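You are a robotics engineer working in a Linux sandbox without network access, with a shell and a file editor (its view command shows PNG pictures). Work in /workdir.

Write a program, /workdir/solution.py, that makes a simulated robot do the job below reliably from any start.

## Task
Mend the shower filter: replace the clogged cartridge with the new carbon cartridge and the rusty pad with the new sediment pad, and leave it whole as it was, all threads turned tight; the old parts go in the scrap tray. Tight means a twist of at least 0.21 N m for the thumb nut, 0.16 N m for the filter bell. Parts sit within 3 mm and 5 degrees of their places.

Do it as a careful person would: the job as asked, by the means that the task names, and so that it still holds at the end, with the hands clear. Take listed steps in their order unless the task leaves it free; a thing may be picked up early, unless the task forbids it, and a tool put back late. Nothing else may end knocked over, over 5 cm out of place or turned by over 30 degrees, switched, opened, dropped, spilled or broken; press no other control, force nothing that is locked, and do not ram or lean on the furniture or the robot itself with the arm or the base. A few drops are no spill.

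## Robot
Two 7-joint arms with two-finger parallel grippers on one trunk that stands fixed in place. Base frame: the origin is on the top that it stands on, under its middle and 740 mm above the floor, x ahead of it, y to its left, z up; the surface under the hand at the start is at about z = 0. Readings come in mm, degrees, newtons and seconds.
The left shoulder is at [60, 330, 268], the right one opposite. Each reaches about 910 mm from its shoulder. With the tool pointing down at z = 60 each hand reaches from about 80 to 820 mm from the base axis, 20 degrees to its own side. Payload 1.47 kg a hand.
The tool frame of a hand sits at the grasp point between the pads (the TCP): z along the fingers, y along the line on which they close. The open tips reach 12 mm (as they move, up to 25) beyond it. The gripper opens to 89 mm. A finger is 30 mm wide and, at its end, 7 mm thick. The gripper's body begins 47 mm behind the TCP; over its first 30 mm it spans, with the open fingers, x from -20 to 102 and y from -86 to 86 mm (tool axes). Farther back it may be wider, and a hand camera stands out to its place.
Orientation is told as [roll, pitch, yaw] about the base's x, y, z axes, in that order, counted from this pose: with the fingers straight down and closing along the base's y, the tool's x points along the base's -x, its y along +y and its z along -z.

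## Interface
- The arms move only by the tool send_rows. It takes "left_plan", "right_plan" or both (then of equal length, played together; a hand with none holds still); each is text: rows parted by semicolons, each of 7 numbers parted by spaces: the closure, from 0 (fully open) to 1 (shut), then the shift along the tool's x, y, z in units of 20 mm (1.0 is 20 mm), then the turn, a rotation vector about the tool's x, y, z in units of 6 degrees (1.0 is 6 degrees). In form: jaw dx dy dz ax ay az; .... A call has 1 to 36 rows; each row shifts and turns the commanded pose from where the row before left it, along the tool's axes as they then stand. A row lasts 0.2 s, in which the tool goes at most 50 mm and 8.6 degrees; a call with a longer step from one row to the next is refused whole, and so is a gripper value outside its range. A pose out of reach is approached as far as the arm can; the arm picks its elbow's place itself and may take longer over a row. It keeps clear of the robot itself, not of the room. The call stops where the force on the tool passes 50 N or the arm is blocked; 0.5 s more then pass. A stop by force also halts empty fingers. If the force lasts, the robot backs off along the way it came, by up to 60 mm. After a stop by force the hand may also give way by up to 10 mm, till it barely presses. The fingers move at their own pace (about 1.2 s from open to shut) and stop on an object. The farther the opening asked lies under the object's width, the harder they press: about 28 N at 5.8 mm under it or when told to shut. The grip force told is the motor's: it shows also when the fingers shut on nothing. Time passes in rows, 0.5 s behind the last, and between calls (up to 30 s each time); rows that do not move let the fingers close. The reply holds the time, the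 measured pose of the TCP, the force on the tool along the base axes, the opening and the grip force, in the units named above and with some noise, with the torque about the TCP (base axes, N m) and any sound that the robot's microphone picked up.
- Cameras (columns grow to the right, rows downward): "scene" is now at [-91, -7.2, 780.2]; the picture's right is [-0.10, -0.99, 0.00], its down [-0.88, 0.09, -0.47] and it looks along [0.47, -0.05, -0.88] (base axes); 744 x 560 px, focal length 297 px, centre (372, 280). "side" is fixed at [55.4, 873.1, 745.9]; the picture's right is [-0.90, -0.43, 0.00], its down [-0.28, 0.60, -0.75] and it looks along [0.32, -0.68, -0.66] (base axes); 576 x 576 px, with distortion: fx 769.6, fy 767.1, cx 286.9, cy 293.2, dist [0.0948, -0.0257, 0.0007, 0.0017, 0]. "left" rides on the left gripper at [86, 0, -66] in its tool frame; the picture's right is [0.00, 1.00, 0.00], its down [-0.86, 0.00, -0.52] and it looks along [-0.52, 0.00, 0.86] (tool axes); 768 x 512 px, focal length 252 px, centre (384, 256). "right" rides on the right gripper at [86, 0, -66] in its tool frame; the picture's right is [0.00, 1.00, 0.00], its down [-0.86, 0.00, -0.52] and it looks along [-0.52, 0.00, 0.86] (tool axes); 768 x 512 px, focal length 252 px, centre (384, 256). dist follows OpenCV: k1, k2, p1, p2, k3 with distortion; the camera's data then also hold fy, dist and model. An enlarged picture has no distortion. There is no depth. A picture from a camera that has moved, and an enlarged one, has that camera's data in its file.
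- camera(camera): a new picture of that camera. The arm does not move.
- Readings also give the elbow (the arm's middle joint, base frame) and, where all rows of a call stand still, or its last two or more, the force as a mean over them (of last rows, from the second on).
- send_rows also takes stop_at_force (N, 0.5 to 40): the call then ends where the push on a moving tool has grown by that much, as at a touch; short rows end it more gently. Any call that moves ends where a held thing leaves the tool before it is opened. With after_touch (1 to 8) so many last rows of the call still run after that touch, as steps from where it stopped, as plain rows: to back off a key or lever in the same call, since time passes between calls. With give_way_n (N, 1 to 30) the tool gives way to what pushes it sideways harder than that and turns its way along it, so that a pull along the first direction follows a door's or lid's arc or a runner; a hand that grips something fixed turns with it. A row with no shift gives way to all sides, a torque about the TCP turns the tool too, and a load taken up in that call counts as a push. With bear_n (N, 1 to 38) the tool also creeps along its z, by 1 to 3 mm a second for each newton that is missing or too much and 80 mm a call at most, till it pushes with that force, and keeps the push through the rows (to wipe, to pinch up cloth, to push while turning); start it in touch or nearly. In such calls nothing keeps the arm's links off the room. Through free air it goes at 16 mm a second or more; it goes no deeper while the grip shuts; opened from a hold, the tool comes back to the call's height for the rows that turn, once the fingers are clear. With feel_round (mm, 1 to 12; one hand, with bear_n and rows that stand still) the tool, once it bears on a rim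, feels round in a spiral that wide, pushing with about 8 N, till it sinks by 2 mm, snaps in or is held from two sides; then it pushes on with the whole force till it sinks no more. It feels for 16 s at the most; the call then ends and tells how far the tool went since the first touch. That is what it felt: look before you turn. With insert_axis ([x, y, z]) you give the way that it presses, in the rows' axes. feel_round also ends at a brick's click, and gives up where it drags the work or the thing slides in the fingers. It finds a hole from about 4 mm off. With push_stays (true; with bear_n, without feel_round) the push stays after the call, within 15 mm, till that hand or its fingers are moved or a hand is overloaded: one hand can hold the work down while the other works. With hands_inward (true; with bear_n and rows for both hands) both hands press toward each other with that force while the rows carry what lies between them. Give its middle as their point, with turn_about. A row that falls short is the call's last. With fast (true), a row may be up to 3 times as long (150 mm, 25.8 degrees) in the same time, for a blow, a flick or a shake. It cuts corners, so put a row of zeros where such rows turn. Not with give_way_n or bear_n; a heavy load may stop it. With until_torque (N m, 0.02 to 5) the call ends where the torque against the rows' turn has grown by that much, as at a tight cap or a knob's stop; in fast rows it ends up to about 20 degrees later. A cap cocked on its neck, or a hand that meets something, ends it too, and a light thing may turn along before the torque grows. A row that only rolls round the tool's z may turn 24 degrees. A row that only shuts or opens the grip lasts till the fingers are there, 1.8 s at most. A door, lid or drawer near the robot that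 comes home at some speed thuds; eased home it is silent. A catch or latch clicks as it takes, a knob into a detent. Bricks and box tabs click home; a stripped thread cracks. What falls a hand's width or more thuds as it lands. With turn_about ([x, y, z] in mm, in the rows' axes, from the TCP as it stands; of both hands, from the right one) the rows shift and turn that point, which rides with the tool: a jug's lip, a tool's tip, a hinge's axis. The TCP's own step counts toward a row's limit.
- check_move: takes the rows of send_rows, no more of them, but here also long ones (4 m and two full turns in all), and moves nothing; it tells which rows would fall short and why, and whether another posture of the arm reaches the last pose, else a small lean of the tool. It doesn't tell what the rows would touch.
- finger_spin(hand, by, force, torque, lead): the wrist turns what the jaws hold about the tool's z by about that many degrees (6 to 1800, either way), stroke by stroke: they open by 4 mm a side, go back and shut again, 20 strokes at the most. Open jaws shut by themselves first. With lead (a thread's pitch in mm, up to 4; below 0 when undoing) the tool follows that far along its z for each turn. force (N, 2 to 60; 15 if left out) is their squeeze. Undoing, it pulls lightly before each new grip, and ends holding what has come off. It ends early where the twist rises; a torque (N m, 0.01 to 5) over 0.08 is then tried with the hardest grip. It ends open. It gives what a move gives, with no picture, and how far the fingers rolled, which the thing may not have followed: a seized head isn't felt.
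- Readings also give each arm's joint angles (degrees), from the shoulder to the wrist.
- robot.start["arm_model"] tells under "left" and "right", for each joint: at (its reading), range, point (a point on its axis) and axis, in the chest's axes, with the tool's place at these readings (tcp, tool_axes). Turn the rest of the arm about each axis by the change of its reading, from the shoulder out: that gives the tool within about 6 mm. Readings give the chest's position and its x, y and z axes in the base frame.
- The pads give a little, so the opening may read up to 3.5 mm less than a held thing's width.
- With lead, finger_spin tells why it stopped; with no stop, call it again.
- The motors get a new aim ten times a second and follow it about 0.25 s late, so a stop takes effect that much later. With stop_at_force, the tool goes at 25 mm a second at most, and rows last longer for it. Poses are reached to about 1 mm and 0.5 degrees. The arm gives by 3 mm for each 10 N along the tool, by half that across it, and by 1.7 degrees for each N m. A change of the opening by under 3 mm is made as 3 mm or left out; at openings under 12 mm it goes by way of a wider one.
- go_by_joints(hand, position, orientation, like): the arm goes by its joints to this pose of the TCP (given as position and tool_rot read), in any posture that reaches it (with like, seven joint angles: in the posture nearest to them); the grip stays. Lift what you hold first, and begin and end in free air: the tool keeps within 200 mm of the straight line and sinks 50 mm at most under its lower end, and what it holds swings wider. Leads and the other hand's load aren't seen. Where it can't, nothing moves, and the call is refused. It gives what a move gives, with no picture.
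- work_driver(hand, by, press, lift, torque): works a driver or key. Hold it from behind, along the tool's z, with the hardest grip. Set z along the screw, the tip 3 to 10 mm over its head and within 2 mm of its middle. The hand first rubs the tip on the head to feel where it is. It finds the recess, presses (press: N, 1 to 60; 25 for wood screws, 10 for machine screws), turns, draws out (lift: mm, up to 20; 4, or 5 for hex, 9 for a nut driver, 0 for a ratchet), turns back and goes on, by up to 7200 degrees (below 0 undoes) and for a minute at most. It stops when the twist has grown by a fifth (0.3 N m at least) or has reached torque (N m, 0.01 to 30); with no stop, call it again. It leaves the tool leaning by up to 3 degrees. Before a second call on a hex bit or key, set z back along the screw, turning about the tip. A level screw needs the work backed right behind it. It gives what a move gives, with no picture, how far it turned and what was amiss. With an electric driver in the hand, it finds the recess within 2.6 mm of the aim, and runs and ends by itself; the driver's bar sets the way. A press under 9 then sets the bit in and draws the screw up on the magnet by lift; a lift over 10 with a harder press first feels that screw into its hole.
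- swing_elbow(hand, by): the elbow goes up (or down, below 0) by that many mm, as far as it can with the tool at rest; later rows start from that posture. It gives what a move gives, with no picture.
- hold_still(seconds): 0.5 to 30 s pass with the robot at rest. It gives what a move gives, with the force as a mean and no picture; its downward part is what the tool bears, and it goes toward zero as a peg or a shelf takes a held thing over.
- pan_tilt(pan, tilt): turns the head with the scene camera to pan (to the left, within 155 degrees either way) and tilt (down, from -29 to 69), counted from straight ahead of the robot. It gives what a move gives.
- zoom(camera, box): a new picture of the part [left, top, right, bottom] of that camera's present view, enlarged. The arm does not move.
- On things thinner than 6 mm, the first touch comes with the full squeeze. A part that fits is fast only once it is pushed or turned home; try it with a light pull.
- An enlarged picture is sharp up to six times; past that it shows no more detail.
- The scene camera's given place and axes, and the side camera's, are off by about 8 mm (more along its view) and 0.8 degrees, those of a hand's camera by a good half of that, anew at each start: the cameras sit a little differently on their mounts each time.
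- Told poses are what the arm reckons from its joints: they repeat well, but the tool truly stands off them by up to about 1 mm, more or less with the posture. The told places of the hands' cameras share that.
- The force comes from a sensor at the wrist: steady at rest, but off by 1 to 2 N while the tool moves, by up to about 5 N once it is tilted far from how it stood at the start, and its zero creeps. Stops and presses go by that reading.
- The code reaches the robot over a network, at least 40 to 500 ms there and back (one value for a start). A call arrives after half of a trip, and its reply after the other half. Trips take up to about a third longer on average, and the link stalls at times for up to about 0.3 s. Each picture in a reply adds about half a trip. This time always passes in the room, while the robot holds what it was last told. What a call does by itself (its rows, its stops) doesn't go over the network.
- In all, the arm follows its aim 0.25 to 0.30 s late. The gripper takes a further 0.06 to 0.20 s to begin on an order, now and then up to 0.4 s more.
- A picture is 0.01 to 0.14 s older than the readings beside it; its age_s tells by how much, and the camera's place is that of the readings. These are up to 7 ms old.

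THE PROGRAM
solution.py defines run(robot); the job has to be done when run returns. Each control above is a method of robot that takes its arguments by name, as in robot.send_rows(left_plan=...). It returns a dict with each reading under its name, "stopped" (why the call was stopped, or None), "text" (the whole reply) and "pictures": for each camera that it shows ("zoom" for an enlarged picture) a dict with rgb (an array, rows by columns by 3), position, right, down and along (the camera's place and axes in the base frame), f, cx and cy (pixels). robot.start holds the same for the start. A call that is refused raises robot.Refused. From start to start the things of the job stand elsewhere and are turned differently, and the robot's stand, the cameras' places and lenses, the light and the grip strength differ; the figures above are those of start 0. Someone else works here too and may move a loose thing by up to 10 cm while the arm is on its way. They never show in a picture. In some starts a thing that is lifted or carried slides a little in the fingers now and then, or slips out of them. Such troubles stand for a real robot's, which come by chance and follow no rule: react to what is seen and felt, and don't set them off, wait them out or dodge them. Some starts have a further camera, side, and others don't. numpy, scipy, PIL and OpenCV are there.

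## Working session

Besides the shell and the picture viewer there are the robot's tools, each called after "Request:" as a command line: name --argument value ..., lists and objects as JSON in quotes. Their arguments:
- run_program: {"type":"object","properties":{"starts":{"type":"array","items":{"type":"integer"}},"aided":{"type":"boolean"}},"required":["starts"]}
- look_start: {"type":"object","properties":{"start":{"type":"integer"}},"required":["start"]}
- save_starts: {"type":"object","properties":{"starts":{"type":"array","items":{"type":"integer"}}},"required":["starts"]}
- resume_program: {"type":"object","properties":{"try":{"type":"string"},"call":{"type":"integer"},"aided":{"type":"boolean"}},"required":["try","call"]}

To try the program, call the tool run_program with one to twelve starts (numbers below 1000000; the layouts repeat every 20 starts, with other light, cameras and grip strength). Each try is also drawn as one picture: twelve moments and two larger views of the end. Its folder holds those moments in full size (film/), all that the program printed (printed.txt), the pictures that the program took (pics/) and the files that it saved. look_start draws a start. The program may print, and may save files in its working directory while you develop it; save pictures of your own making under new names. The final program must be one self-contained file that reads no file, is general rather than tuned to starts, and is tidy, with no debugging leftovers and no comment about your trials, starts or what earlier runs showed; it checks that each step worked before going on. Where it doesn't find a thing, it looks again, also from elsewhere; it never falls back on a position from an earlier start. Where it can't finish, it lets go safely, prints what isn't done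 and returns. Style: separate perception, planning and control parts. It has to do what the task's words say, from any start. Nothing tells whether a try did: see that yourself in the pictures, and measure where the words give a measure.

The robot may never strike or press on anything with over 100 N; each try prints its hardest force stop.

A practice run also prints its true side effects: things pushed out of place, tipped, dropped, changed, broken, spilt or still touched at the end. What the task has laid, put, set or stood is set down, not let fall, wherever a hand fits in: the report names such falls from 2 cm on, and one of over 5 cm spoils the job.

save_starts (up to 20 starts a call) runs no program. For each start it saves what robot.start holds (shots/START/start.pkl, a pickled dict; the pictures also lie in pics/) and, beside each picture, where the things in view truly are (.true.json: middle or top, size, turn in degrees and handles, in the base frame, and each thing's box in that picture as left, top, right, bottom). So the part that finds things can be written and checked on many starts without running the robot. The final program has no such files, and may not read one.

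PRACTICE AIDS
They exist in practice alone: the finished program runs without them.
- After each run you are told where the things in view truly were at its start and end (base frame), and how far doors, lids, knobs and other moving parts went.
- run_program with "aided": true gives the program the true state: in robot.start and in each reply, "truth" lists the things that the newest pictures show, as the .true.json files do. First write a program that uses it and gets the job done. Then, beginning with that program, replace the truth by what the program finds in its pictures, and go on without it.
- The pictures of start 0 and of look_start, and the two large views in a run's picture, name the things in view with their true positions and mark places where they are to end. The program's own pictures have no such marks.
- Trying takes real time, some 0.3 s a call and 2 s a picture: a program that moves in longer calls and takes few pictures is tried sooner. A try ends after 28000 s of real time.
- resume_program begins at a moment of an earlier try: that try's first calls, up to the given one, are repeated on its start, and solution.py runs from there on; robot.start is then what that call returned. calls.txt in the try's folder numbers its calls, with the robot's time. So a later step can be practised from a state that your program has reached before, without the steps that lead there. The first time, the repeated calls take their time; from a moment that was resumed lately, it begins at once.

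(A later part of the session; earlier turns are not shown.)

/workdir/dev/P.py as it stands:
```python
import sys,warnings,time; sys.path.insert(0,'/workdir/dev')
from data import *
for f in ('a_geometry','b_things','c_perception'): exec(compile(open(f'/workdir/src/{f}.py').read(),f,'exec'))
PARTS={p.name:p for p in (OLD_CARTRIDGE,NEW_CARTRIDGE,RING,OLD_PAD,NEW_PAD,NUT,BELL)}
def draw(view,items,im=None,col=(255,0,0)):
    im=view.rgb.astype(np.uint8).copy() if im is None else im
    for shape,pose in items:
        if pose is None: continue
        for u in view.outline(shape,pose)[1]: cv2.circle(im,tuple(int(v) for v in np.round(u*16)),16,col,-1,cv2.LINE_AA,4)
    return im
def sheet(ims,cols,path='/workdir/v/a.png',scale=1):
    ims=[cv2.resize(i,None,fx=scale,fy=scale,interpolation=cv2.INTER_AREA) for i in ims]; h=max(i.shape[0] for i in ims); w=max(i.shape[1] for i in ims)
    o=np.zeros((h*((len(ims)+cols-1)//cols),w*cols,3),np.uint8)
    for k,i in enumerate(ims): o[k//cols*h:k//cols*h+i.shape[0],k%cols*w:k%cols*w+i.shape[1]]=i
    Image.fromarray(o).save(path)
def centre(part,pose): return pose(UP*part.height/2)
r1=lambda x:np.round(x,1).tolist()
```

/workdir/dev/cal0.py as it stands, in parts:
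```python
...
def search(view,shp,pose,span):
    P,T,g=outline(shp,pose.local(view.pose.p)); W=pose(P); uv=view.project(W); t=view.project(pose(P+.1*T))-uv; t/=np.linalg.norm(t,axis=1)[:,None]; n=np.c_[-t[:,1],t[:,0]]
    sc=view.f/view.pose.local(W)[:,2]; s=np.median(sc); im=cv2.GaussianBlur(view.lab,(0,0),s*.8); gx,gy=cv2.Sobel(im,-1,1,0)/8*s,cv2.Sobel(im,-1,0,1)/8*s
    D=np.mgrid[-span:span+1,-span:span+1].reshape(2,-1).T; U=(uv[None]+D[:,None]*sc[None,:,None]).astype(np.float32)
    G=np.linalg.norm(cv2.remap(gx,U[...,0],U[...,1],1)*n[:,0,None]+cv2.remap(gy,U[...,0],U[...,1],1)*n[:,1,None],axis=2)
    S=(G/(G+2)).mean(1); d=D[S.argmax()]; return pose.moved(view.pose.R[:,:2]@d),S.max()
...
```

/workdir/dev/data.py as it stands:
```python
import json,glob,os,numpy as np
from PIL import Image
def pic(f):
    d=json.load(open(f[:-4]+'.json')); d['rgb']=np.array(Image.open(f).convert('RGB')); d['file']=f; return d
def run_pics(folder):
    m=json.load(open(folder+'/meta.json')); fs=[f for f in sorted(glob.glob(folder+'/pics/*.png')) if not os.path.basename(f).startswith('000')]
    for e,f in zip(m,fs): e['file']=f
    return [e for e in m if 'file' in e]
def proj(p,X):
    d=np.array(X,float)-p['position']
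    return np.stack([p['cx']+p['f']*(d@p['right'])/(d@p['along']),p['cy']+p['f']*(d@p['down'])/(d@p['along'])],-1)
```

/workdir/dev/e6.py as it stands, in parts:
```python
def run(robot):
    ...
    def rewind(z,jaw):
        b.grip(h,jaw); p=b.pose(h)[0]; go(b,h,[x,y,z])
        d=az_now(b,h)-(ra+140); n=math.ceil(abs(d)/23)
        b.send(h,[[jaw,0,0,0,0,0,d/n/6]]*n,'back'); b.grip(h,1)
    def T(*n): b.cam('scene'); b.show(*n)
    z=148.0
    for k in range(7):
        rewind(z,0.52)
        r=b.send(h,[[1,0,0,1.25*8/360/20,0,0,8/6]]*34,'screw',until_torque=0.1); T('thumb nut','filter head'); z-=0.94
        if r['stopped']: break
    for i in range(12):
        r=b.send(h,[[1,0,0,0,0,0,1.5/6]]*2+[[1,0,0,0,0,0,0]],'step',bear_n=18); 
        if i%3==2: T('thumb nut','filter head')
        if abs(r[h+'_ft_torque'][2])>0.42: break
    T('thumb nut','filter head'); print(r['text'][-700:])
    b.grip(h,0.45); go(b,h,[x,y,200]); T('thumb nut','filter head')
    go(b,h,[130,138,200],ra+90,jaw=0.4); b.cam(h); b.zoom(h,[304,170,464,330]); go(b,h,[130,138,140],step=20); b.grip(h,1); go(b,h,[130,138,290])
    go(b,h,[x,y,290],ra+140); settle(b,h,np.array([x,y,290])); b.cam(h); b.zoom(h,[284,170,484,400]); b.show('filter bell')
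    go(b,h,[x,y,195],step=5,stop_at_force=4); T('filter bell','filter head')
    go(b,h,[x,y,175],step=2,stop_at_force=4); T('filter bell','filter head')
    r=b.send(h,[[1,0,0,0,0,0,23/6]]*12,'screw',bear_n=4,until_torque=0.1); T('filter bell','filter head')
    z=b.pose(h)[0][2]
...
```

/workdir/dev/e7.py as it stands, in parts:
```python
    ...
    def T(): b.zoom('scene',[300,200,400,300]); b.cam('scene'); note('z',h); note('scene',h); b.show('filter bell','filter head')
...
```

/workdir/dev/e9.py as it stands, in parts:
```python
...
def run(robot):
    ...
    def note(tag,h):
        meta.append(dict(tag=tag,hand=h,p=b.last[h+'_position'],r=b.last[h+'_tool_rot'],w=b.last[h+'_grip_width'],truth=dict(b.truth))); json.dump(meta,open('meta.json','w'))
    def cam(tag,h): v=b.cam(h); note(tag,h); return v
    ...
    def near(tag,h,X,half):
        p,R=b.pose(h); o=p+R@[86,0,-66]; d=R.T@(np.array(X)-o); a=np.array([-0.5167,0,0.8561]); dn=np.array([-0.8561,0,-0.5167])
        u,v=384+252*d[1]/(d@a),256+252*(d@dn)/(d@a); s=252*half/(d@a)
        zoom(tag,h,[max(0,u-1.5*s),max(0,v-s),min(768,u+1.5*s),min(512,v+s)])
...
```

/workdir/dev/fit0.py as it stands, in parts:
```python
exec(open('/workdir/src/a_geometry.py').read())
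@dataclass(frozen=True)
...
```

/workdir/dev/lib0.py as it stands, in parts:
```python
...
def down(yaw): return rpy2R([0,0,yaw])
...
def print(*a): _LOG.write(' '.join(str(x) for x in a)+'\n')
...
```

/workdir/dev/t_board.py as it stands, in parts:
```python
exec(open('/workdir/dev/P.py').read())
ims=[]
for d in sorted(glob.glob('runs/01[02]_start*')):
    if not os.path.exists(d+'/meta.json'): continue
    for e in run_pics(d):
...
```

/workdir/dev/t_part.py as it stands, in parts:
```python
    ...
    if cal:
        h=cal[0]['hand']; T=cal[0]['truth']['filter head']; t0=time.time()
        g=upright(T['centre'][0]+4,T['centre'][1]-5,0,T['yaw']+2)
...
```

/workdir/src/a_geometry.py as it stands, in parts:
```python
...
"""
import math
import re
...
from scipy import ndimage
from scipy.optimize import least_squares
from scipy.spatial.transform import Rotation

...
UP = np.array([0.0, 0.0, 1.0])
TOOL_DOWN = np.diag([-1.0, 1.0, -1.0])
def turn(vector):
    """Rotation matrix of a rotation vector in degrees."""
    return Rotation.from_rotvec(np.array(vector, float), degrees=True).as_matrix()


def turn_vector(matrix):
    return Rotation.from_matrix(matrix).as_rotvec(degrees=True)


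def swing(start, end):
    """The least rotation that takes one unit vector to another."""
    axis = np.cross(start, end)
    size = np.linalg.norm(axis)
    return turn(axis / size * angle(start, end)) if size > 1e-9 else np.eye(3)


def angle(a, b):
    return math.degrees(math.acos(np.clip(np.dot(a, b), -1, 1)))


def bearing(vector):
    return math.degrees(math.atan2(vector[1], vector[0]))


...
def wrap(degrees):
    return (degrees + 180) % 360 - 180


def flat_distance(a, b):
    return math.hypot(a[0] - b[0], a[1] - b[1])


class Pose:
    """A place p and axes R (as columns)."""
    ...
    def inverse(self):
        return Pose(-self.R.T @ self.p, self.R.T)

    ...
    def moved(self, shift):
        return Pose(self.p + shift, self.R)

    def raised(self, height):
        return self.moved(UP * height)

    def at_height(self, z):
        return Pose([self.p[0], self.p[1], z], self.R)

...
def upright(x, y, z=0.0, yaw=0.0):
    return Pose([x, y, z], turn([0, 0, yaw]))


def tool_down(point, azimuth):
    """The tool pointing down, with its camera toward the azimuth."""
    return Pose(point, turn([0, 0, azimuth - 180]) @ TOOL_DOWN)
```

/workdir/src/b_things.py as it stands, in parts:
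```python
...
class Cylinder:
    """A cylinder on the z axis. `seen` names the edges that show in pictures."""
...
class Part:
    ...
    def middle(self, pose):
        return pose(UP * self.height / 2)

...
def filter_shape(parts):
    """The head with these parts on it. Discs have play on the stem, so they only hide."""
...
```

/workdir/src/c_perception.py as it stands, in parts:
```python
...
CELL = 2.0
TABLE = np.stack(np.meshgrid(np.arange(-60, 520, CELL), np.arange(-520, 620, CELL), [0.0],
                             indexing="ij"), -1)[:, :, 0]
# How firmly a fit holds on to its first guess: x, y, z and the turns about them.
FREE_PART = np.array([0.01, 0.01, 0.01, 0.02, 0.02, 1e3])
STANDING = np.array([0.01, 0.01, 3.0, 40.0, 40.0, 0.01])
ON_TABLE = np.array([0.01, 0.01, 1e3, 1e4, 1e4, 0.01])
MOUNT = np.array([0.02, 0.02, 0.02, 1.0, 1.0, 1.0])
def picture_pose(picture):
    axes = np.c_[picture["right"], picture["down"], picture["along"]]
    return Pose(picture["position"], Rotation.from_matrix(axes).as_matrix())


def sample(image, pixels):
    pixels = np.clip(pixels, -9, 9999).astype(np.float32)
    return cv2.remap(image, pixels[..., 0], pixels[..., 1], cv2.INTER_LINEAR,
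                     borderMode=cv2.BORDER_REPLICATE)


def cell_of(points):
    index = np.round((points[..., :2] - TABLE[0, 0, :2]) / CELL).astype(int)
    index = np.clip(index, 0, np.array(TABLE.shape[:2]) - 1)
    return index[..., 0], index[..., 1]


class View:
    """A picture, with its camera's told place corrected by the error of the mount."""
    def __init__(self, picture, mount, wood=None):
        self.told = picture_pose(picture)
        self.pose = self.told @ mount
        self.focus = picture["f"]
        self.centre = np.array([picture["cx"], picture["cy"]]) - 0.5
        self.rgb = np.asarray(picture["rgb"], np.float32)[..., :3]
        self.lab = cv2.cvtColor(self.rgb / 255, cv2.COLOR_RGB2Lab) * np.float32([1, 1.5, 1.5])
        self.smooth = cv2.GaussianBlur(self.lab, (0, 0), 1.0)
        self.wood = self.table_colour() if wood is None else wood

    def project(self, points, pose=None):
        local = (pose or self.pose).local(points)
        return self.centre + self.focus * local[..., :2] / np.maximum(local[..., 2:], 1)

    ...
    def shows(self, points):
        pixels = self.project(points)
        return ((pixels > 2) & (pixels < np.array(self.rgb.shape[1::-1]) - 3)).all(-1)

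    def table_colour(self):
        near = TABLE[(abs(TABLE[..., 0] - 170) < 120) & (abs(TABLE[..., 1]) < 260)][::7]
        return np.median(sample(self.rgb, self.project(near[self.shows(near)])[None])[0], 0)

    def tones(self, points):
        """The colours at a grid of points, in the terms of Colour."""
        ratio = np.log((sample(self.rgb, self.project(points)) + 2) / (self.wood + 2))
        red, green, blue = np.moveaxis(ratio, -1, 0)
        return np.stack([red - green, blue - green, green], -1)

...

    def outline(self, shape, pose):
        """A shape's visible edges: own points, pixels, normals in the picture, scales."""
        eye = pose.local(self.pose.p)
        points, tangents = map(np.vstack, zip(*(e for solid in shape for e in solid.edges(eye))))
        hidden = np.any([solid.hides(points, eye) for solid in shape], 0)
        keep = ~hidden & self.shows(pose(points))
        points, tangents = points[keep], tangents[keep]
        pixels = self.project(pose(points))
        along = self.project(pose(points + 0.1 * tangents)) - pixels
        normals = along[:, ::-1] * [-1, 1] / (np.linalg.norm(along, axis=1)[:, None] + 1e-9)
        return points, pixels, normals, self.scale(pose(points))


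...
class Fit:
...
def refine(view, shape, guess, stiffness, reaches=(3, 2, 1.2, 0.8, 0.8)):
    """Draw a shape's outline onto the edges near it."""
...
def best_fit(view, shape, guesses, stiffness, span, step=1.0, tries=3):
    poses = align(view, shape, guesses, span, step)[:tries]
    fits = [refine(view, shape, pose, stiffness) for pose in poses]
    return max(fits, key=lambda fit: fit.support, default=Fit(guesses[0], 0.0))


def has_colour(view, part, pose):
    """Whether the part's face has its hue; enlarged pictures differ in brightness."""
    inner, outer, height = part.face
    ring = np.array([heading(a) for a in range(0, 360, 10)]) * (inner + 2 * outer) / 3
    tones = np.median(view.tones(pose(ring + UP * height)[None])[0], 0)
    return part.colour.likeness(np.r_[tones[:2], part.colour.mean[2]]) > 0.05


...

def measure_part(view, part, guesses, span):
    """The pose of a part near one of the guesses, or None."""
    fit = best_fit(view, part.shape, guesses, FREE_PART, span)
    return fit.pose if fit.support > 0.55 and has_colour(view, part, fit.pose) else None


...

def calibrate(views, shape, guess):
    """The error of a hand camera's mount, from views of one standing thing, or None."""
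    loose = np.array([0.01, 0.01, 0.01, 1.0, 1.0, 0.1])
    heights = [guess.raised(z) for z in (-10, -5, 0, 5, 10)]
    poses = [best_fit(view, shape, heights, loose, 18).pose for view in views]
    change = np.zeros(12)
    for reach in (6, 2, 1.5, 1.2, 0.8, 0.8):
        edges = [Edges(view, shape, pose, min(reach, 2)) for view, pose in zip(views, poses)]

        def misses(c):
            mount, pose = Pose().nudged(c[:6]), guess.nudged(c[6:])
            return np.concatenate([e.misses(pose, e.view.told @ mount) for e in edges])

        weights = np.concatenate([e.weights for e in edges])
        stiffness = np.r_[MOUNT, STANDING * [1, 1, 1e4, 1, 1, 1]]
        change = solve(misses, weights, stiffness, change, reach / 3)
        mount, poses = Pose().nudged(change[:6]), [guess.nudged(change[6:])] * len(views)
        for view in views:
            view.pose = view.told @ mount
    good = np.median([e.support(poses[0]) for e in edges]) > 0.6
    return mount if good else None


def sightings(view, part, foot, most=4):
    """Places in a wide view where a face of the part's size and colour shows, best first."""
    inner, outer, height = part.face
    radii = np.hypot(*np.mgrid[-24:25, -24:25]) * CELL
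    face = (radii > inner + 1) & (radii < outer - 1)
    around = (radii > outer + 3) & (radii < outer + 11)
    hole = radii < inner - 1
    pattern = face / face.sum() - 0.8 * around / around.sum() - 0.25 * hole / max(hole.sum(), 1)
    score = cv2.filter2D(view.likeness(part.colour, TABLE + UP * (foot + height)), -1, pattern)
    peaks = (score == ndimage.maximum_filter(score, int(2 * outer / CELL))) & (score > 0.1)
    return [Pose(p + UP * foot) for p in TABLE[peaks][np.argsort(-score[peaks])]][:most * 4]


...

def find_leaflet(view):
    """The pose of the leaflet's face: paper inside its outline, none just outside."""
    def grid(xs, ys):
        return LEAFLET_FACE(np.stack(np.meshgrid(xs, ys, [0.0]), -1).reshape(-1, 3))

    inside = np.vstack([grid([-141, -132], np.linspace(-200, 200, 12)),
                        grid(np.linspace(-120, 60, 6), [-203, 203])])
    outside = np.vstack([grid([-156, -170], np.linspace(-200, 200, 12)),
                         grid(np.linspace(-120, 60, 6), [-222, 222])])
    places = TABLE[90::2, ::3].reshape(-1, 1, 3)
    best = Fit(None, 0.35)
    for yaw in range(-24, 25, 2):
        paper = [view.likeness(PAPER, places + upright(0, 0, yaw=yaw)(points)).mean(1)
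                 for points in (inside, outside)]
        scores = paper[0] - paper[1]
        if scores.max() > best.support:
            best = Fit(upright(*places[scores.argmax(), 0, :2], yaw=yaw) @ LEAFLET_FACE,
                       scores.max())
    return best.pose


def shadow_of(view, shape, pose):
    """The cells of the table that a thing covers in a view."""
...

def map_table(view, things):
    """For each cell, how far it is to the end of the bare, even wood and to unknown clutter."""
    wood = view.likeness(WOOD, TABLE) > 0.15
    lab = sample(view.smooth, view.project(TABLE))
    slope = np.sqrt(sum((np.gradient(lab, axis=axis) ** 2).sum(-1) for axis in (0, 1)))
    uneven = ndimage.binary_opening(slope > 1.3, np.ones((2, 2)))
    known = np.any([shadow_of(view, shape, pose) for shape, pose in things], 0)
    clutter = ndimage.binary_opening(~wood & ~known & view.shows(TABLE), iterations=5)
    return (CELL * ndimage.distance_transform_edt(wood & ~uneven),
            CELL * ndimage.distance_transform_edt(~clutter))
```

```bash
cd /workdir; python - <<'E'
s=open('src/c_perception.py').read()
s=s.replace('''FREE_PART = np.array([0.01, 0.01, 0.01, 0.02, 0.02, 1e3])
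''','''FREE_PART = np.array([0.01, 0.01, 0.01, 0.02, 0.02, 1e3])
LEVEL = np.array([0.01, 0.01, 0.01, 1e4, 1e4, 0.01])
''')
a=s.index("def measure_part("); b=s.index("def calibrate(")
s=s[:a]+'''def measure_part(view, part, guesses, span, axis=UP):
    """The pose of a part near one of the guesses, or None.

    A part that is all but square to the axis, or all but on its seat, is taken to be so.
    """
    fit = best_fit(view, part.shape, guesses, FREE_PART, span, tries=9)
    if fit.support < 0.6 or not has_colour(view, part, fit.pose):
        return None
    if angle(fit.pose.axis, axis) > 3:
        return fit.pose
    pose = Pose(fit.pose(UP * part.height) - axis * part.height,
                swing(fit.pose.axis, axis) @ fit.pose.R)
    pose = refine(view, part.shape, pose, LEVEL, (1.2, 0.8)).pose
    if abs(pose.p[2] - part.seat) < 2:
        pose = refine(view, part.shape, pose.at_height(part.seat), ON_TABLE, (2, 1.2, 0.8)).pose
    return pose


def measure_head(view, stack, guess):
    """The pose of the head with these parts on it, close to the guess, or None."""
    fit = best_fit(view, filter_shape(stack), [upright(*guess.p[:2], yaw=guess.yaw)], STANDING, 8)
    return fit.pose if fit.support > 0.5 else None


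def find_head(view, near, span):
    """The head's rough pose, by the outline of its foot plate, or None."""
    guesses = [upright(*near[:2], yaw=yaw) for yaw in range(0, 180, 6)]
    fit = best_fit(view, BASE + (Cylinder(33, 46, 140, ""),), guesses, LEVEL, span, 3.0)
    return upright(*fit.pose.p[:2], yaw=fit.pose.yaw) if fit.support > 0.5 else None


'''+s[b:]
s=s.replace('''    return [Pose(p + UP * foot) for p in TABLE[peaks][np.argsort(-score[peaks])]][:most * 4]''','''    return [Pose(p + UP * foot) for p in TABLE[peaks][np.argsort(-score[peaks])]][:most]''')
s=s.replace('''def find_leaflet(view):''','''def find_board(view, near):
    guesses = [upright(*near[:2], yaw=yaw) for yaw in range(-24, 25, 4)]
    fit = best_fit(view, BOARD, guesses, ON_TABLE, 100, 3.0)
    return fit.pose if fit.support > 0.4 else None


def find_leaflet(view):''')
s=s.replace('''    places = TABLE[90::2, ::3].reshape(-1, 1, 3)
    best = Fit(None, 0.35)
    for yaw in range(-24, 25, 2):
        paper = [view.likeness(PAPER, places + upright(0, 0, yaw=yaw)(points)).mean(1)
                 for points in (inside, outside)]
        scores = paper[0] - paper[1]
''','''    places = TABLE[140::2, ::4].reshape(-1, 1, 3)
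    paper = np.pad(PAPER.likeness(view.tones)[1:-1, 1:-1], 1)
    best = Fit(None, 0.35)
    for yaw in range(-24, 25, 3):
        within, without = (sample(paper, view.project(places + upright(0, 0, yaw=yaw)(points)))
                           for points in (inside, outside))
        scores = within.mean(1) - without.mean(1)
''')
a=s.index("    def tones(self, points):"); b=s.index("    def outline(self")
s=s[:a]+'''    def tones_at(self, points):
        return sample(self.tones, self.project(points))

    def likeness(self, colour, points):
        return colour.likeness(self.tones_at(points)) * self.shows(points)

'''+s[b:]
s=s.replace('''        self.wood = self.table_colour() if wood is None else wood
''','''        self.wood = self.table_colour() if wood is None else wood
        red, green, blue = np.moveaxis(np.log((self.rgb + 2) / (np.float32(self.wood) + 2)), -1, 0)
        self.tones = np.stack([red - green, blue - green, green], -1)
''')
s=s.replace("view.tones(pose(ring","view.tones_at(pose(ring")
a=s.index("def map_table(")
s=s[:a]+'''def map_table(view, things):
    """For each cell, how far it is to the end of the bare wood and to unknown clutter."""
    wood = view.likeness(WOOD, TABLE) > 0.15
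    known = np.any([shadow_of(view, shape, pose) for shape, pose in things], 0)
    clutter = ndimage.binary_opening(~wood & ~known & view.shows(TABLE), iterations=5)
    return (CELL * ndimage.distance_transform_edt(ndimage.binary_closing(wood, iterations=2)),
            CELL * ndimage.distance_transform_edt(~clutter))


'''
open('src/c_perception.py','w').write(s)
s=open('src/a_geometry.py').read()
s=s.replace("from scipy.optimize import least_squares\n","")
open('src/a_geometry.py','w').write(s)
E
cat > src/d_planning.py <<'E'
# =============================================================================
# Planning
# =============================================================================

ASIDE, IN_TRAY, ON_FILTER = "aside", "in the scrap tray", "on the filter"
STEPS = ((BELL, ASIDE), (NUT, ASIDE), (OLD_PAD, IN_TRAY), (RING, ASIDE), (OLD_CARTRIDGE, IN_TRAY),
         (NEW_CARTRIDGE, ON_FILTER), (RING, ON_FILTER), (NEW_PAD, ON_FILTER), (NUT, ON_FILTER),
         (BELL, ON_FILTER))

SIDE = {"left": 1, "right": -1}
FULL_OPENING = 89.0
MOST_ROLL = 140
PLAY = 17          # how much wider than a part the fingers open
STAND_OFF = 45     # how far back from a grip the hand stops for a last look
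CLUTTER_TOP = 80
ROBOT = (((Cylinder(70, 0, 300),), Pose([60, 330, 0])),
         ((Cylinder(70, 0, 300),), Pose([60, -330, 0])),
         ((Box(55, 35, 0, 700),), Pose()))


class Scene:
    """What is known of the things on the table."""

    def __init__(self):
        self.stack = [OLD_CARTRIDGE, RING, OLD_PAD, NUT, BELL]
        self.loose = {NEW_CARTRIDGE: None, NEW_PAD: None}
        self.head = self.tray = self.board = self.leaflet = None
        self.bare = self.clutter = None

    def seat_of(self, part):
        return upright(*self.head(UP * (part.seat + part.height))[:2], part.seat)

    def pose_of(self, part):
        return self.seat_of(part) if part in self.stack else self.loose.get(part)

    def on_stem(self, pose):
        return flat_distance(pose.p, self.head.p) < 8 and pose.p[2] > 30

    def in_tray(self, part, pose):
        x, y, _ = self.tray.local(part.middle(pose))
        return abs(x) < TRAY[0].half_x - 15 and abs(y) < TRAY[0].half_y - 15

    def remove(self, part):
        self.loose.pop(part, None)
        self.stack = [other for other in self.stack if other is not part]

    def put(self, part, pose):
        self.remove(part)
        if pose and self.on_stem(pose) and abs(pose.p[2] - part.seat) < 1 and pose.tilt < 3:
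            self.stack.append(part)
        else:
            self.loose[part] = pose

    def things(self, but=None, head=True):
        """The shapes and poses of the things that stand up from the table."""
        things = [(part.shape, pose) for part, pose in self.loose.items() if part is not but]
        things += [(TRAY, self.tray), (LEAFLET, self.leaflet)]
        things += [(filter_shape(self.stack), self.head)] if head else []
        return [(shape, pose) for shape, pose in things if pose]

    def clear_level(self):
        """The height from which on anything may be carried over the filter and the parts."""
        tops = [self.pose_of(part).p[2] + part.height for part in self.stack + list(self.loose)
                if self.pose_of(part)]
        return 20 + max(tops + [BELL.height])


def shoulder(hand):
    return np.array([60.0, 330.0 * SIDE[hand], 268.0])


def azimuth(tool):
    return bearing(swing(tool.axis, -UP) @ tool.R[:, 0])


def roll_of(hand, tool):
    """How far the hand's camera is turned from facing away from the shoulder."""
    return wrap(azimuth(tool) - bearing(tool.p - shoulder(hand)))


def rolled(tool, degrees):
    return tool @ Pose(R=turn([0, 0, degrees]))


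def may_reach(hand, tool):
    wrist = tool([0, 0, -247]) - shoulder(hand)
    stretch = math.hypot(math.hypot(*wrist[:2]) - 76, wrist[2])
    return 88 < stretch < 645 and abs(roll_of(hand, tool)) <= MOST_ROLL


def path(hand, start, end, stride=45.0, twist=8.0):
    """Poses along a straight line, turning the way that keeps the wrist within its range."""
    swept = wrap(bearing(end.p - shoulder(hand)) - bearing(start.p - shoulder(hand)))
    turned = swept + roll_of(hand, end) - roll_of(hand, start)
    count = math.ceil(max(np.linalg.norm(end.p - start.p) / stride,
                          (abs(turned) + 1.3 * angle(start.axis, end.axis)) / twist, 1))
    poses = []
    for share in np.linspace(0, 1, count + 1)[1:]:
        axis = start.axis + share * (end.axis - start.axis)
        tool = tool_down(start.p + share * (end.p - start.p), azimuth(start) + share * turned)
        poses.append(Pose(tool.p, swing(-UP, axis / np.linalg.norm(axis)) @ tool.R))
    return poses


def way_over(scene, start, end, load):
    """The two corners of the way up, across at a safe height, and down."""
    depth = 30 + (load.tips if load else 0) + max(start.tilt, end.tilt) / 2
    height = scene.clear_level() + depth
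    if flat_distance(start.p, end.p) < 10 and abs(wrap(azimuth(end) - azimuth(start))) < 10:
        height = max(start.p[2], end.p[2])
    return [pose.at_height(max(pose.p[2], height)) for pose in (start, end)]


def stand_off(tool):
    """The pose from which the open fingers slide down past what they are to grip."""
    way = UP - (UP @ tool.R[:, 1]) * tool.R[:, 1]
    return tool.moved(STAND_OFF * way / np.linalg.norm(way))


def tip_reach(opening):
    """How far the finger tips stand beyond the TCP; they swing forward as they shut."""
    return math.sqrt(55 ** 2 - (35.5 - (FULL_OPENING - opening) / 2) ** 2) - 30


def hand_points(opening):
    """Points on the fingers, their links, the camera and the wrist, in the tool's axes."""
    tip, inner = tip_reach(opening), opening / 2
    blocks = (((-15, 15), (inner, inner + 8), (tip - 17, tip)),
              ((-15, 15), (inner, inner + 17), (tip - 45, tip - 17)),
              ((-20, 20), (inner, inner + 42), (-77, tip - 45)),
              ((20, 102), (0, 25), (-100, -47)),
              ((-45, 45), (0, 55), (-200, -77)))
    half = np.vstack([np.mgrid[x[0]:x[1]:4j, y[0]:y[1]:3j, z[0]:z[1]:3j].reshape(3, -1).T
                      for x, y, z in blocks])
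    return np.vstack([half, half * [1, -1, 1]])


def gaps(things, points):
    """How far each point is from the nearest of the things."""
    nearest = np.full(len(points), np.inf)
    for shape, pose in things:
        local = pose.local(points)
        nearest = np.min([nearest] + [solid.gap(local) for solid in shape], 0)
    return nearest


def clearances(scene, tools, part, at_head):
    """For each pose, the room of the open and the shut hand: to things, and to clutter."""
    own = np.vstack([hand_points(part.width), hand_points(part.width + PLAY)])
    points = np.array([tool(own) for tool in tools]).reshape(-1, 3)
    room = gaps(scene.things(but=part, head=not at_head), points)
    room[points[:, 2] < 1] = -1
    if scene.board:
        over_board = gaps([(BOARD, scene.board)], points * [1, 1, 0]) < 3
        room[over_board & (points[:, 2] < BOARD_TOP + 1)] = -1
    clutter = np.maximum(scene.clutter[cell_of(points)], points[:, 2] - CLUTTER_TOP)
    return room.reshape(len(tools), -1).min(1), clutter.reshape(len(tools), -1).min(1)


def ranked(scene, hand, now, options, part, at_head):
    """Of (tool pose, cost) options, the poses with room for the hand, best first."""
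    options = [(tool, cost) for tool, cost in options if may_reach(hand, tool)]
    if not options:
        return []
    tools = [tool for tool, _ in options]
    room, clutter = clearances(scene, tools, part, at_head)
    rolls = np.array([roll_of(hand, tool) for tool in tools])
    costs = (np.array([cost for _, cost in options]) + 2 * np.maximum(16 - room, 0)
             + 2 * np.maximum(12 - clutter, 0) + (rolls / 40) ** 2
             + abs(rolls - roll_of(hand, now)) / 30)
    return [tools[k] for k in np.argsort(costs) if room[k] > 2]


def grips(scene, hand, now, part, pose):
    """Tool poses that take the part where it is, best first."""
    at_head = scene.on_stem(pose)
    leans = (0,) if at_head else (0, -10, 10, -20, 20)
    options = [(pose @ upright(0, 0, part.tips + higher, spin) @ Pose(R=TOOL_DOWN)
                @ Pose(R=turn([0, lean, 0])) @ Pose([0, 0, -tip_reach(part.width)]),
                2.5 * abs(lean) + 4 * higher)
               for spin in range(0, 360, 15) for lean in leans
               for higher in ((0,) if at_head else (0, 2, 4))]
    return ranked(scene, hand, now, options, part, at_head)


def free_spots(scene, part, most=12):
    """(Place, cost) on bare wood, out of the way of the work that is still to come."""
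    points = TABLE[65::5, ::5].reshape(-1, 3)
    points = points[scene.bare[cell_of(points)] > part.radius + 8]
    if scene.board:
        points = points[gaps([(BOARD, scene.board)], points) > part.radius + 10]
    shares = [scene.clutter[cell_of(points)] / 60, gaps(ROBOT, points) / 75]
    for shape, pose in scene.things(but=part):
        tall = part is BELL or shape is BELL.shape
        shares.append(gaps([(shape, pose)], points) / (120 if tall else 70))
    fits = gaps(scene.things(but=part), points) > part.radius + 12
    costs = (150 * (1 - np.minimum(np.min(shares, 0), 1))
             + np.linalg.norm(points - scene.head.p, axis=1) / 15)
    spots = []
    for k in np.argsort(costs):
        if fits[k] and all(flat_distance(points[k], spot) > 35 for spot, _ in spots):
            spots.append((points[k], costs[k]))
    return spots[:most]


def tray_slots(scene, part):
    """(Place, cost) on the tray's floor; the ends come first, to leave room for another."""
    others = [other.middle(pose) for other, pose in scene.loose.items()
              if pose and other is not part]
    slots = [(scene.tray([x, y, TRAY_FLOOR]), abs(abs(x) - 35) + abs(y) / 3)
             for x in (-43, -35, -20, 0, 20, 35, 43) for y in (-20, 0, 20)]
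    return [slot for slot in slots if all(flat_distance(slot[0], p) > 58 for p in others)]


def placings(scene, hand, now, part, hold, goal):
    """Tool poses that leave the held part upright at the goal, best first."""
    if goal == ON_FILTER:
        places = [(scene.seat_of(part).p, 0)]
    else:
        places = tray_slots(scene, part) if goal == IN_TRAY else free_spots(scene, part)
    options = [(upright(*place, spin) @ hold.inverse(), cost)
               for place, cost in places for spin in range(0, 360, 20)]
    return ranked(scene, hand, now, options, part, goal == ON_FILTER)


def is_concentric(hold):
    """Whether a roll of the tool turns the held part about its own axis."""
    return hold.tilt < 3.5 and math.hypot(*hold.p[:2]) < 3


def rolls_with_room(scene, hand, tool, part, way):
    """The tool rolled on in steps of 10 degrees, for as long as the hand has room."""
    count = int((MOST_ROLL + way * roll_of(hand, tool)) / 10)
    tools = [rolled(tool, way * 10 * k) for k in range(count + 1)]
    room, _ = clearances(scene, tools, part, at_head=True)
    return tools[:int(np.argmin(np.r_[room[1:] > 8, False])) + 1]


def calibration_poses(hand, head):
    """Tool poses round the filter, at several heights and on and off its axis."""
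    poses = []
    for roll, height, aside in ((110, 310, 0), (110, 225, 0), (55, 245, 60), (0, 225, 0),
                                (-25, 300, -60), (-55, 225, 0), (-110, 235, 40)):
        tool = tool_down(head.p + UP * height, bearing(head.p - shoulder(hand)) + roll)
        poses.append(tool @ Pose([0, aside, 0]))
    return poses if hand == "right" else poses[::-1]


def viewpoints(hand):
    """Tool poses that look over the table: the first takes in all of it."""
    others = [np.array(point) for point in ((300, 150, 380), (280, -130, 380), (330, 330, 400))]
    return [tool_down([220, 0, 400], 180)] + [
        tool_down(point, bearing(point - shoulder(hand)) + roll)
        for point, roll in zip(others, (-60 * SIDE[hand], 0, 60 * SIDE[hand]))]


E
cat > src/e_control.py <<'E'
# =============================================================================
# Control
# =============================================================================


class Mishap(Exception):
    """A step did not work; it can be tried again."""


class OutOfReach(Mishap):
    """The arm at work cannot get there."""


class Arm:
    """One arm with its gripper and camera."""

    MOST_ROWS = 36
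    PARKED = ([250, 600, 440], 30, [40, -55, -42, 101, -39, 120, 20])
    READY = ([300, 100, 400], -44, [44, -20, 0, 108, 0, 91, 0])

    def __init__(self, robot, hand):
        self.robot, self.hand = robot, hand
        self.closure = 0.0
        self.load = self.hold = None    # the part in the fingers, and its pose in the tool's axes
        self.mount = self.wood = None
        self.camera = self.picture = None
        self.read(robot.start)

    # ---- readings

    def read(self, reply):
        def reading(name):
            return reply[f"{self.hand}_{name}"]

        rotation = Rotation.from_euler("xyz", reading("tool_rot"), degrees=True)
        self.pose = Pose(reading("position"), rotation.as_matrix() @ TOOL_DOWN)
        self.opening = reading("grip_width")
        self.torque = reading("ft_torque")[2]

    def holds(self, part):
        return -4.5 < self.opening - part.width < 4

    def look(self):
        """The camera's whole picture."""
        self.send([Pose()])
        self.picture = self.robot.camera(camera=self.hand)["pictures"][self.hand]
        self.camera = self.pose.inverse() @ picture_pose(self.picture)
        view = View(self.picture, self.mount or Pose(), self.wood)
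        self.wood = view.wood
        return view

    def zoom(self, points, margin):
        """An enlarged picture of the points and so many mm round them."""
        size = np.array(self.picture["rgb"].shape[1::-1])
        local = (self.pose @ self.camera @ (self.mount or Pose())).local(np.atleast_2d(points))
        scales = self.picture["f"] / np.maximum(local[:, 2:], 20)
        pixels = [self.picture["cx"], self.picture["cy"]] + local[:, :2] * scales
        low, high = (pixels - margin * scales).min(0), (pixels + margin * scales).max(0)
        box = size * np.clip(max((high - low) / size), 1 / 6, 1)
        corner = np.clip((low + high - box) / 2, 0, size - box)
        reply = self.robot.zoom(camera=self.hand, box=[int(v) for v in (*corner, *(corner + box))])
        return View(reply["pictures"]["zoom"], self.mount or Pose(), self.wood)

    # ---- rows

    def plan(self, steps):
        rows = ([self.closure, *(step.p / 20), *(turn_vector(step.R) / 6)] for step in steps)
        return {f"{self.hand}_plan": ";".join(" ".join(f"{v:.4f}" for v in row) for row in rows)}

    def steps(self, poses):
        return [before.inverse() @ after for before, after in zip([self.pose] + poses, poses)]

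    def send(self, steps, **options):
        """Play steps in the tool's axes; True if the robot stopped them."""
        for first in range(0, len(steps), self.MOST_ROWS):
            reply = self.robot.send_rows(**self.plan(steps[first:first + self.MOST_ROWS]),
                                         **options)
            self.read(reply)
            if self.load and not self.holds(self.load):
                raise Mishap(f"the {self.load.name} left the fingers")
            if reply["stopped"]:
                return True
            if any("out of reach" in key for key in reply):
                raise OutOfReach("the arm fell short")
        return False

    def reaches(self, poses):
        """How many of the poses the arm would reach, one after the other."""
        reply = self.robot.check_move(**self.plan(self.steps(poses)))
        short = re.search(r"\d+", reply.get(f"{self.hand} hand would fall short", ""))
        return int(short.group()) - 1 if short else len(poses)

    def can_follow(self, corners):
        poses = [pose for start, end in zip([self.pose] + corners, corners)
                 for pose in path(self.hand, start, end, stride=400, twist=60)]
        return self.reaches(poses) == len(poses)

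    # ---- moves

    def move(self, end):
        """A move through free air."""
        far = np.linalg.norm(end.p - self.pose.p) > 1.5
        if far or np.linalg.norm(turn_vector(self.pose.R.T @ end.R)) > 1:
            if self.send(self.steps(path(self.hand, self.pose, end))):
                raise Mishap("the hand was stopped on its way")

    def feel_to(self, end, stride=5.0, force=4.0):
        """A slow move that ends at a touch; True if it did."""
        return self.send(self.steps(path(self.hand, self.pose, end, stride)), stop_at_force=force)

    def settle(self, end):
        """Take out what a move has left of its error, and come to rest."""
        for _ in range(3):
            miss = self.pose.inverse() @ end
            if np.linalg.norm(miss.p) < 0.5 and np.linalg.norm(turn_vector(miss.R)) < 0.3:
                break
            self.send(self.steps(path(self.hand, self.pose, end)) + [Pose()])

    def roll(self, degrees, pitch=0.0, step=23.0, **options):
        """Roll about the tool's z, following a thread; True if the robot stopped it."""
        count = math.ceil(abs(degrees) / step)
        by = degrees / count
        return self.send([Pose(UP * pitch * by / 360, turn(UP * by))] * count, **options)

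    def go_by_joints(self, posture):
        (x, y, z), facing, joints = posture
        side = SIDE[self.hand]
        self.read(self.robot.go_by_joints(hand=self.hand, position=[x, side * y, z], like=joints,
                                          orientation=[0, 0, wrap(side * facing - 180)]))

    def rise(self, height):
        """Straight up, as far as the arm gets."""
        with contextlib.suppress(OutOfReach):
            self.move(self.pose.at_height(max(height, self.pose.p[2])))

    # ---- fingers

    def open(self, width):
        self.load = self.hold = None
        closure = max(1 - width / FULL_OPENING, 0)
        if closure != self.closure:
            self.closure = closure
            self.send([Pose()])

    def grip(self, part, pose):
        """Shut the fingers on the part that stands at this pose."""
        self.closure = 1.0
        self.send([Pose()])
        if not self.holds(part):
            raise Mishap(f"the fingers missed the {part.name}")
        self.load, self.hold = part, self.pose.inverse() @ pose

    # ---- threads

    def pulls_free(self):
        """Whether the held part comes along with a light pull."""
        return not self.send([Pose(-UP)] * 5, stop_at_force=4)

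    def press_and_roll(self, degrees):
        """Roll slowly while bearing down, so that the loose head keeps its place."""
        self.roll(degrees, step=2, bear_n=8, give_way_n=2)

    def tighten(self, least, zero):
        """Creep on till the twist has passed the least by a safe margin; True if it did."""
        twists = []
        for _ in range(14):
            self.press_and_roll(3)
            twists.append(self.torque - zero)
            if len(twists) >= 3 and np.median(twists[-3:]) > least + 0.04:
                self.press_and_roll(3)
                return True
        return False


E
sed -i 's/^import math$/import contextlib\nimport math/' src/a_geometry.py
```

```text
(no output)
```

```bash
cd /workdir; cat > dev/mock.py <<'E'
exec(open('/workdir/dev/P.py').read())
class Mock:
    class Refused(Exception): pass
    def __init__(s,folder):
        s.e=[e for e in run_pics(folder) if e['tag']=='over'][0]; s.T=s.e['truth']; s.P={'left':tool_down([365,140,372],180),'right':tool_down([365,-140,322],180)}; s.w=89; s.tz=0; s.n=0; s.cnt=0; s.start=s.rep()
    def rep(s,stop=None):
        r={'stopped':stop}
        for h,p in s.P.items(): r.update({h+'_position':p.p,h+'_tool_rot':Rotation.from_matrix(p.R@TOOL_DOWN).as_euler('xyz',degrees=True),h+'_grip_width':s.w,h+'_ft_torque':[0,0,s.tz]})
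        return r
    def send_rows(s,**k):
        h='left' if 'left_plan' in k else 'right'; rows=np.array([[float(v) for v in r.split()] for r in k[h+'_plan'].split(';')]); s.n+=1; assert len(rows)<=36
        for r in rows:
            assert np.linalg.norm(r[1:4])*20<=50 and (np.linalg.norm(r[4:])*6<=8.6 or (abs(r[4:6]).max()==0 and abs(r[6])<=4)),r
            s.P[h]=s.P[h]@Pose(r[1:4]*20,turn(r[4:]*6))
        s.w=89*(1-r[0]) if r[0]<1 else job.to_do[0][0].width; s.tz=0.3 if 'give_way_n' in k else 0
        stop=None
        if k.get('stop_at_force')==4 and len(rows)==5 and rows[0][3]==-0.05: s.cnt+=1; stop='x' if s.cnt%3 or job.to_do[0][1]==ON_FILTER else None
        if 'until_torque' in k and 'bear_n' not in k: stop='x'
        if k.get('stop_at_force')==3: s.P[h]=s.P[h].raised(4); stop='x'
        return s.rep(stop)
    def check_move(s,**k): return {}
    def go_by_joints(s,hand,position,orientation,like): s.P[hand]=tool_down(position,orientation[2]+180); return s.rep()
    def camera(s,camera): return {'pictures':{camera:pic(s.e['file'])}}
    def zoom(s,camera,box): return {'pictures':{'zoom':pic(s.e['file'])}}
def find_head(v,n,sp): T=m.T['filter head']; return upright(*T['centre'][:2],0,T['yaw'])
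def calibrate(*a): return Pose()
def measure_head(v,st,g): return g
def measure_part(v,part,g,span,axis=UP): return g[0]
_mt=measure_tray
def measure_tray(v,g,span=14): return g
ims=[]
for d in sorted(glob.glob('runs/01[02]_start*')):
    if not os.path.exists(d+'/meta.json'): continue
    t0=time.time(); m=Mock(d); job=Job(m); spots={}
    rel=job.release
    def release(part):
        p=job.arm.load_pose; spots.setdefault(part,p); rel(part)
    job.release=release; job.run(); print(d,m.n,round(time.time()-t0,1),{k.name[-4:]:r1(v.p[:2]) for k,v in spots.items() if v.p[2]<20})
    v=View(pic(m.e['file']),Pose()); top=sample(v.rgb,v.project(TABLE)); top[job.scene.bare==0]*=.6; top[job.scene.clutter==0]*=[1,.5,1]; top=np.ascontiguousarray(top.clip(0,255).astype(np.uint8))
    for k,p in spots.items():
        if p.p[2]<20: i,j=cell_of(p.p); cv2.circle(top,(int(j),int(i)),int(k.radius/2),(0,255,0),2)
    ims.append(top)
sheet(ims,3)
E
python dev/mock.py
```

```text
Trouble: the thumb nut did not end on the filter.
Trouble: the thumb nut does not come off.
Trouble: the thumb nut does not come off.
Trouble: the thumb nut does not come off.
Trouble: the thumb nut does not come off.
Trouble: the thumb nut does not come off.
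Trouble: the thumb nut does not come off.
Giving up: the thumb nut does not come off.
Not done: the thumb nut is to go on the filter.
Not done: the filter bell is to go on the filter.
runs/010_start12 791 13.0 {'bell': [70.0, 130.0], ' nut': [270.0, -0.0], ' pad': [175.2, -251.7], 'ring': [480.0, -40.0], 'idge': [184.1, -182.2]}
Trouble: the thumb nut did not end on the filter.
Trouble: the thumb nut does not come off.
Trouble: the thumb nut does not come off.
Trouble: the thumb nut does not come off.
Trouble: the thumb nut does not come off.
Trouble: the thumb nut does not come off.
Trouble: the thumb nut does not come off.
Giving up: the thumb nut does not come off.
Not done: the thumb nut is to go on the filter.
Not done: the filter bell is to go on the filter.
runs/010_start13 791 13.1 {'bell': [150.0, 450.0], ' nut': [240.0, 100.0], ' pad': [189.2, -163.2], 'ring': [70.0, -110.0], 'idge': [207.8, -95.7]}
Trouble: the thumb nut did not end on the filter.
Trouble: the thumb nut does not come off.
Trouble: the thumb nut does not come off.
Trouble: the thumb nut does not come off.
Trouble: the thumb nut does not come off.
Trouble: the thumb nut does not come off.
Trouble: the thumb nut does not come off.
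Giving up: the thumb nut does not come off.
Not done: the thumb nut is to go on the filter.
Not done: the filter bell is to go on the filter.
runs/010_start7 791 12.8 {'bell': [460.0, -80.0], ' nut': [170.0, 10.0], ' pad': [185.7, -346.6], 'ring': [250.0, -20.0], 'idge': [192.7, -277.0]}
Trouble: the thumb nut did not end on the filter.
Trouble: the thumb nut does not come off.
Trouble: the thumb nut does not come off.
Trouble: the thumb nut does not come off.
Trouble: the thumb nut does not come off.
Trouble: the thumb nut does not come off.
Trouble: the thumb nut does not come off.
Giving up: the thumb nut does not come off.
Not done: the thumb nut is to go on the filter.
Not done: the filter bell is to go on the filter.
runs/010_start9 791 13.5 {'bell': [70.0, 150.0], ' nut': [170.0, 0.0], ' pad': [285.8, -109.3], 'ring': [140.0, -80.0], 'idge': [301.0, -40.9]}
Trouble: the thumb nut did not end on the filter.
Trouble: the thumb nut does not come off.
Trouble: the thumb nut does not come off.
Trouble: the thumb nut does not come off.
Trouble: the thumb nut does not come off.
Trouble: the thumb nut does not come off.
Trouble: the thumb nut does not come off.
Giving up: the thumb nut does not come off.
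Not done: the thumb nut is to go on the filter.
Not done: the filter bell is to go on the filter.
runs/012_start22 791 13.8 {'bell': [70.0, 170.0], ' nut': [70.0, -110.0], ' pad': [232.0, -190.0], 'ring': [280.0, 70.0], 'idge': [232.0, -120.0]}
Trouble: the thumb nut did not end on the filter.
Trouble: the thumb nut does not come off.
Trouble: the thumb nut does not come off.
Trouble: the thumb nut does not come off.
Trouble: the thumb nut does not come off.
Trouble: the thumb nut does not come off.
Trouble: the thumb nut does not come off.
Giving up: the thumb nut does not come off.
Not done: the thumb nut is to go on the filter.
Not done: the filter bell is to go on the filter.
runs/012_start23 791 13.9 {'bell': [100.0, -110.0], ' nut': [170.0, 200.0], ' pad': [287.0, -133.0], 'ring': [80.0, 110.0], 'idge': [287.0, -63.0]}
Trouble: the thumb nut did not end on the filter.
Trouble: the thumb nut does not come off.
Trouble: the thumb nut does not come off.
Trouble: the thumb nut does not come off.
Trouble: the thumb nut does not come off.
Trouble: the thumb nut does not come off.
Trouble: the thumb nut does not come off.
Giving up: the thumb nut does not come off.
Not done: the thumb nut is to go on the filter.
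Not done: the filter bell is to go on the filter.
runs/012_start27 791 13.9 {'bell': [450.0, -70.0], ' nut': [170.0, 10.0], ' pad': [182.8, -339.8], 'ring': [260.0, -40.0], 'idge': [188.6, -270.0]}
Trouble: the thumb nut did not end on the filter.
Trouble: the thumb nut does not come off.
Trouble: the thumb nut does not come off.
Trouble: the thumb nut does not come off.
Trouble: the thumb nut does not come off.
Trouble: the thumb nut does not come off.
Trouble: the thumb nut does not come off.
Giving up: the thumb nut does not come off.
Not done: the thumb nut is to go on the filter.
Not done: the filter bell is to go on the filter.
runs/012_start33 792 13.6 {'bell': [360.0, -220.0], ' nut': [240.0, 100.0], ' pad': [181.5, -156.3], 'ring': [180.0, 470.0], 'idge': [199.6, -88.7]}
Trouble: the thumb nut did not end on the filter.
Trouble: the thumb nut does not come off.
Trouble: the thumb nut does not come off.
Trouble: the thumb nut does not come off.
Trouble: the thumb nut does not come off.
Trouble: the thumb nut does not come off.
Trouble: the thumb nut does not come off.
Giving up: the thumb nut does not come off.
Not done: the thumb nut is to go on the filter.
Not done: the filter bell is to go on the filter.
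runs/012_start36 791 13.5 {'bell': [90.0, -110.0], ' nut': [90.0, 110.0], ' pad': [276.2, -118.6], 'ring': [130.0, 40.0], 'idge': [278.5, -48.6]}
Trouble: the thumb nut did not end on the filter.
Trouble: the thumb nut does not come off.
Trouble: the thumb nut does not come off.
Trouble: the thumb nut does not come off.
Trouble: the thumb nut does not come off.
Trouble: the thumb nut does not come off.
Trouble: the thumb nut does not come off.
Giving up: the thumb nut does not come off.
Not done: the thumb nut is to go on the filter.
Not done: the filter bell is to go on the filter.
runs/012_start37 791 13.6 {'bell': [70.0, 160.0], ' nut': [100.0, -110.0], ' pad': [240.9, -217.2], 'ring': [80.0, -190.0], 'idge': [247.2, -147.5]}
Trouble: the thumb nut did not end on the filter.
Trouble: the thumb nut does not come off.
Trouble: the thumb nut does not come off.
Trouble: the thumb nut does not come off.
Trouble: the thumb nut does not come off.
Trouble: the thumb nut does not come off.
Trouble: the thumb nut does not come off.
Giving up: the thumb nut does not come off.
Not done: the thumb nut is to go on the filter.
Not done: the filter bell is to go on the filter.
runs/012_start39 791 13.2 {'bell': [390.0, -270.0], ' nut': [80.0, 110.0], ' pad': [182.0, -203.0], 'ring': [470.0, 20.0], 'idge': [182.0, -133.0]}
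```

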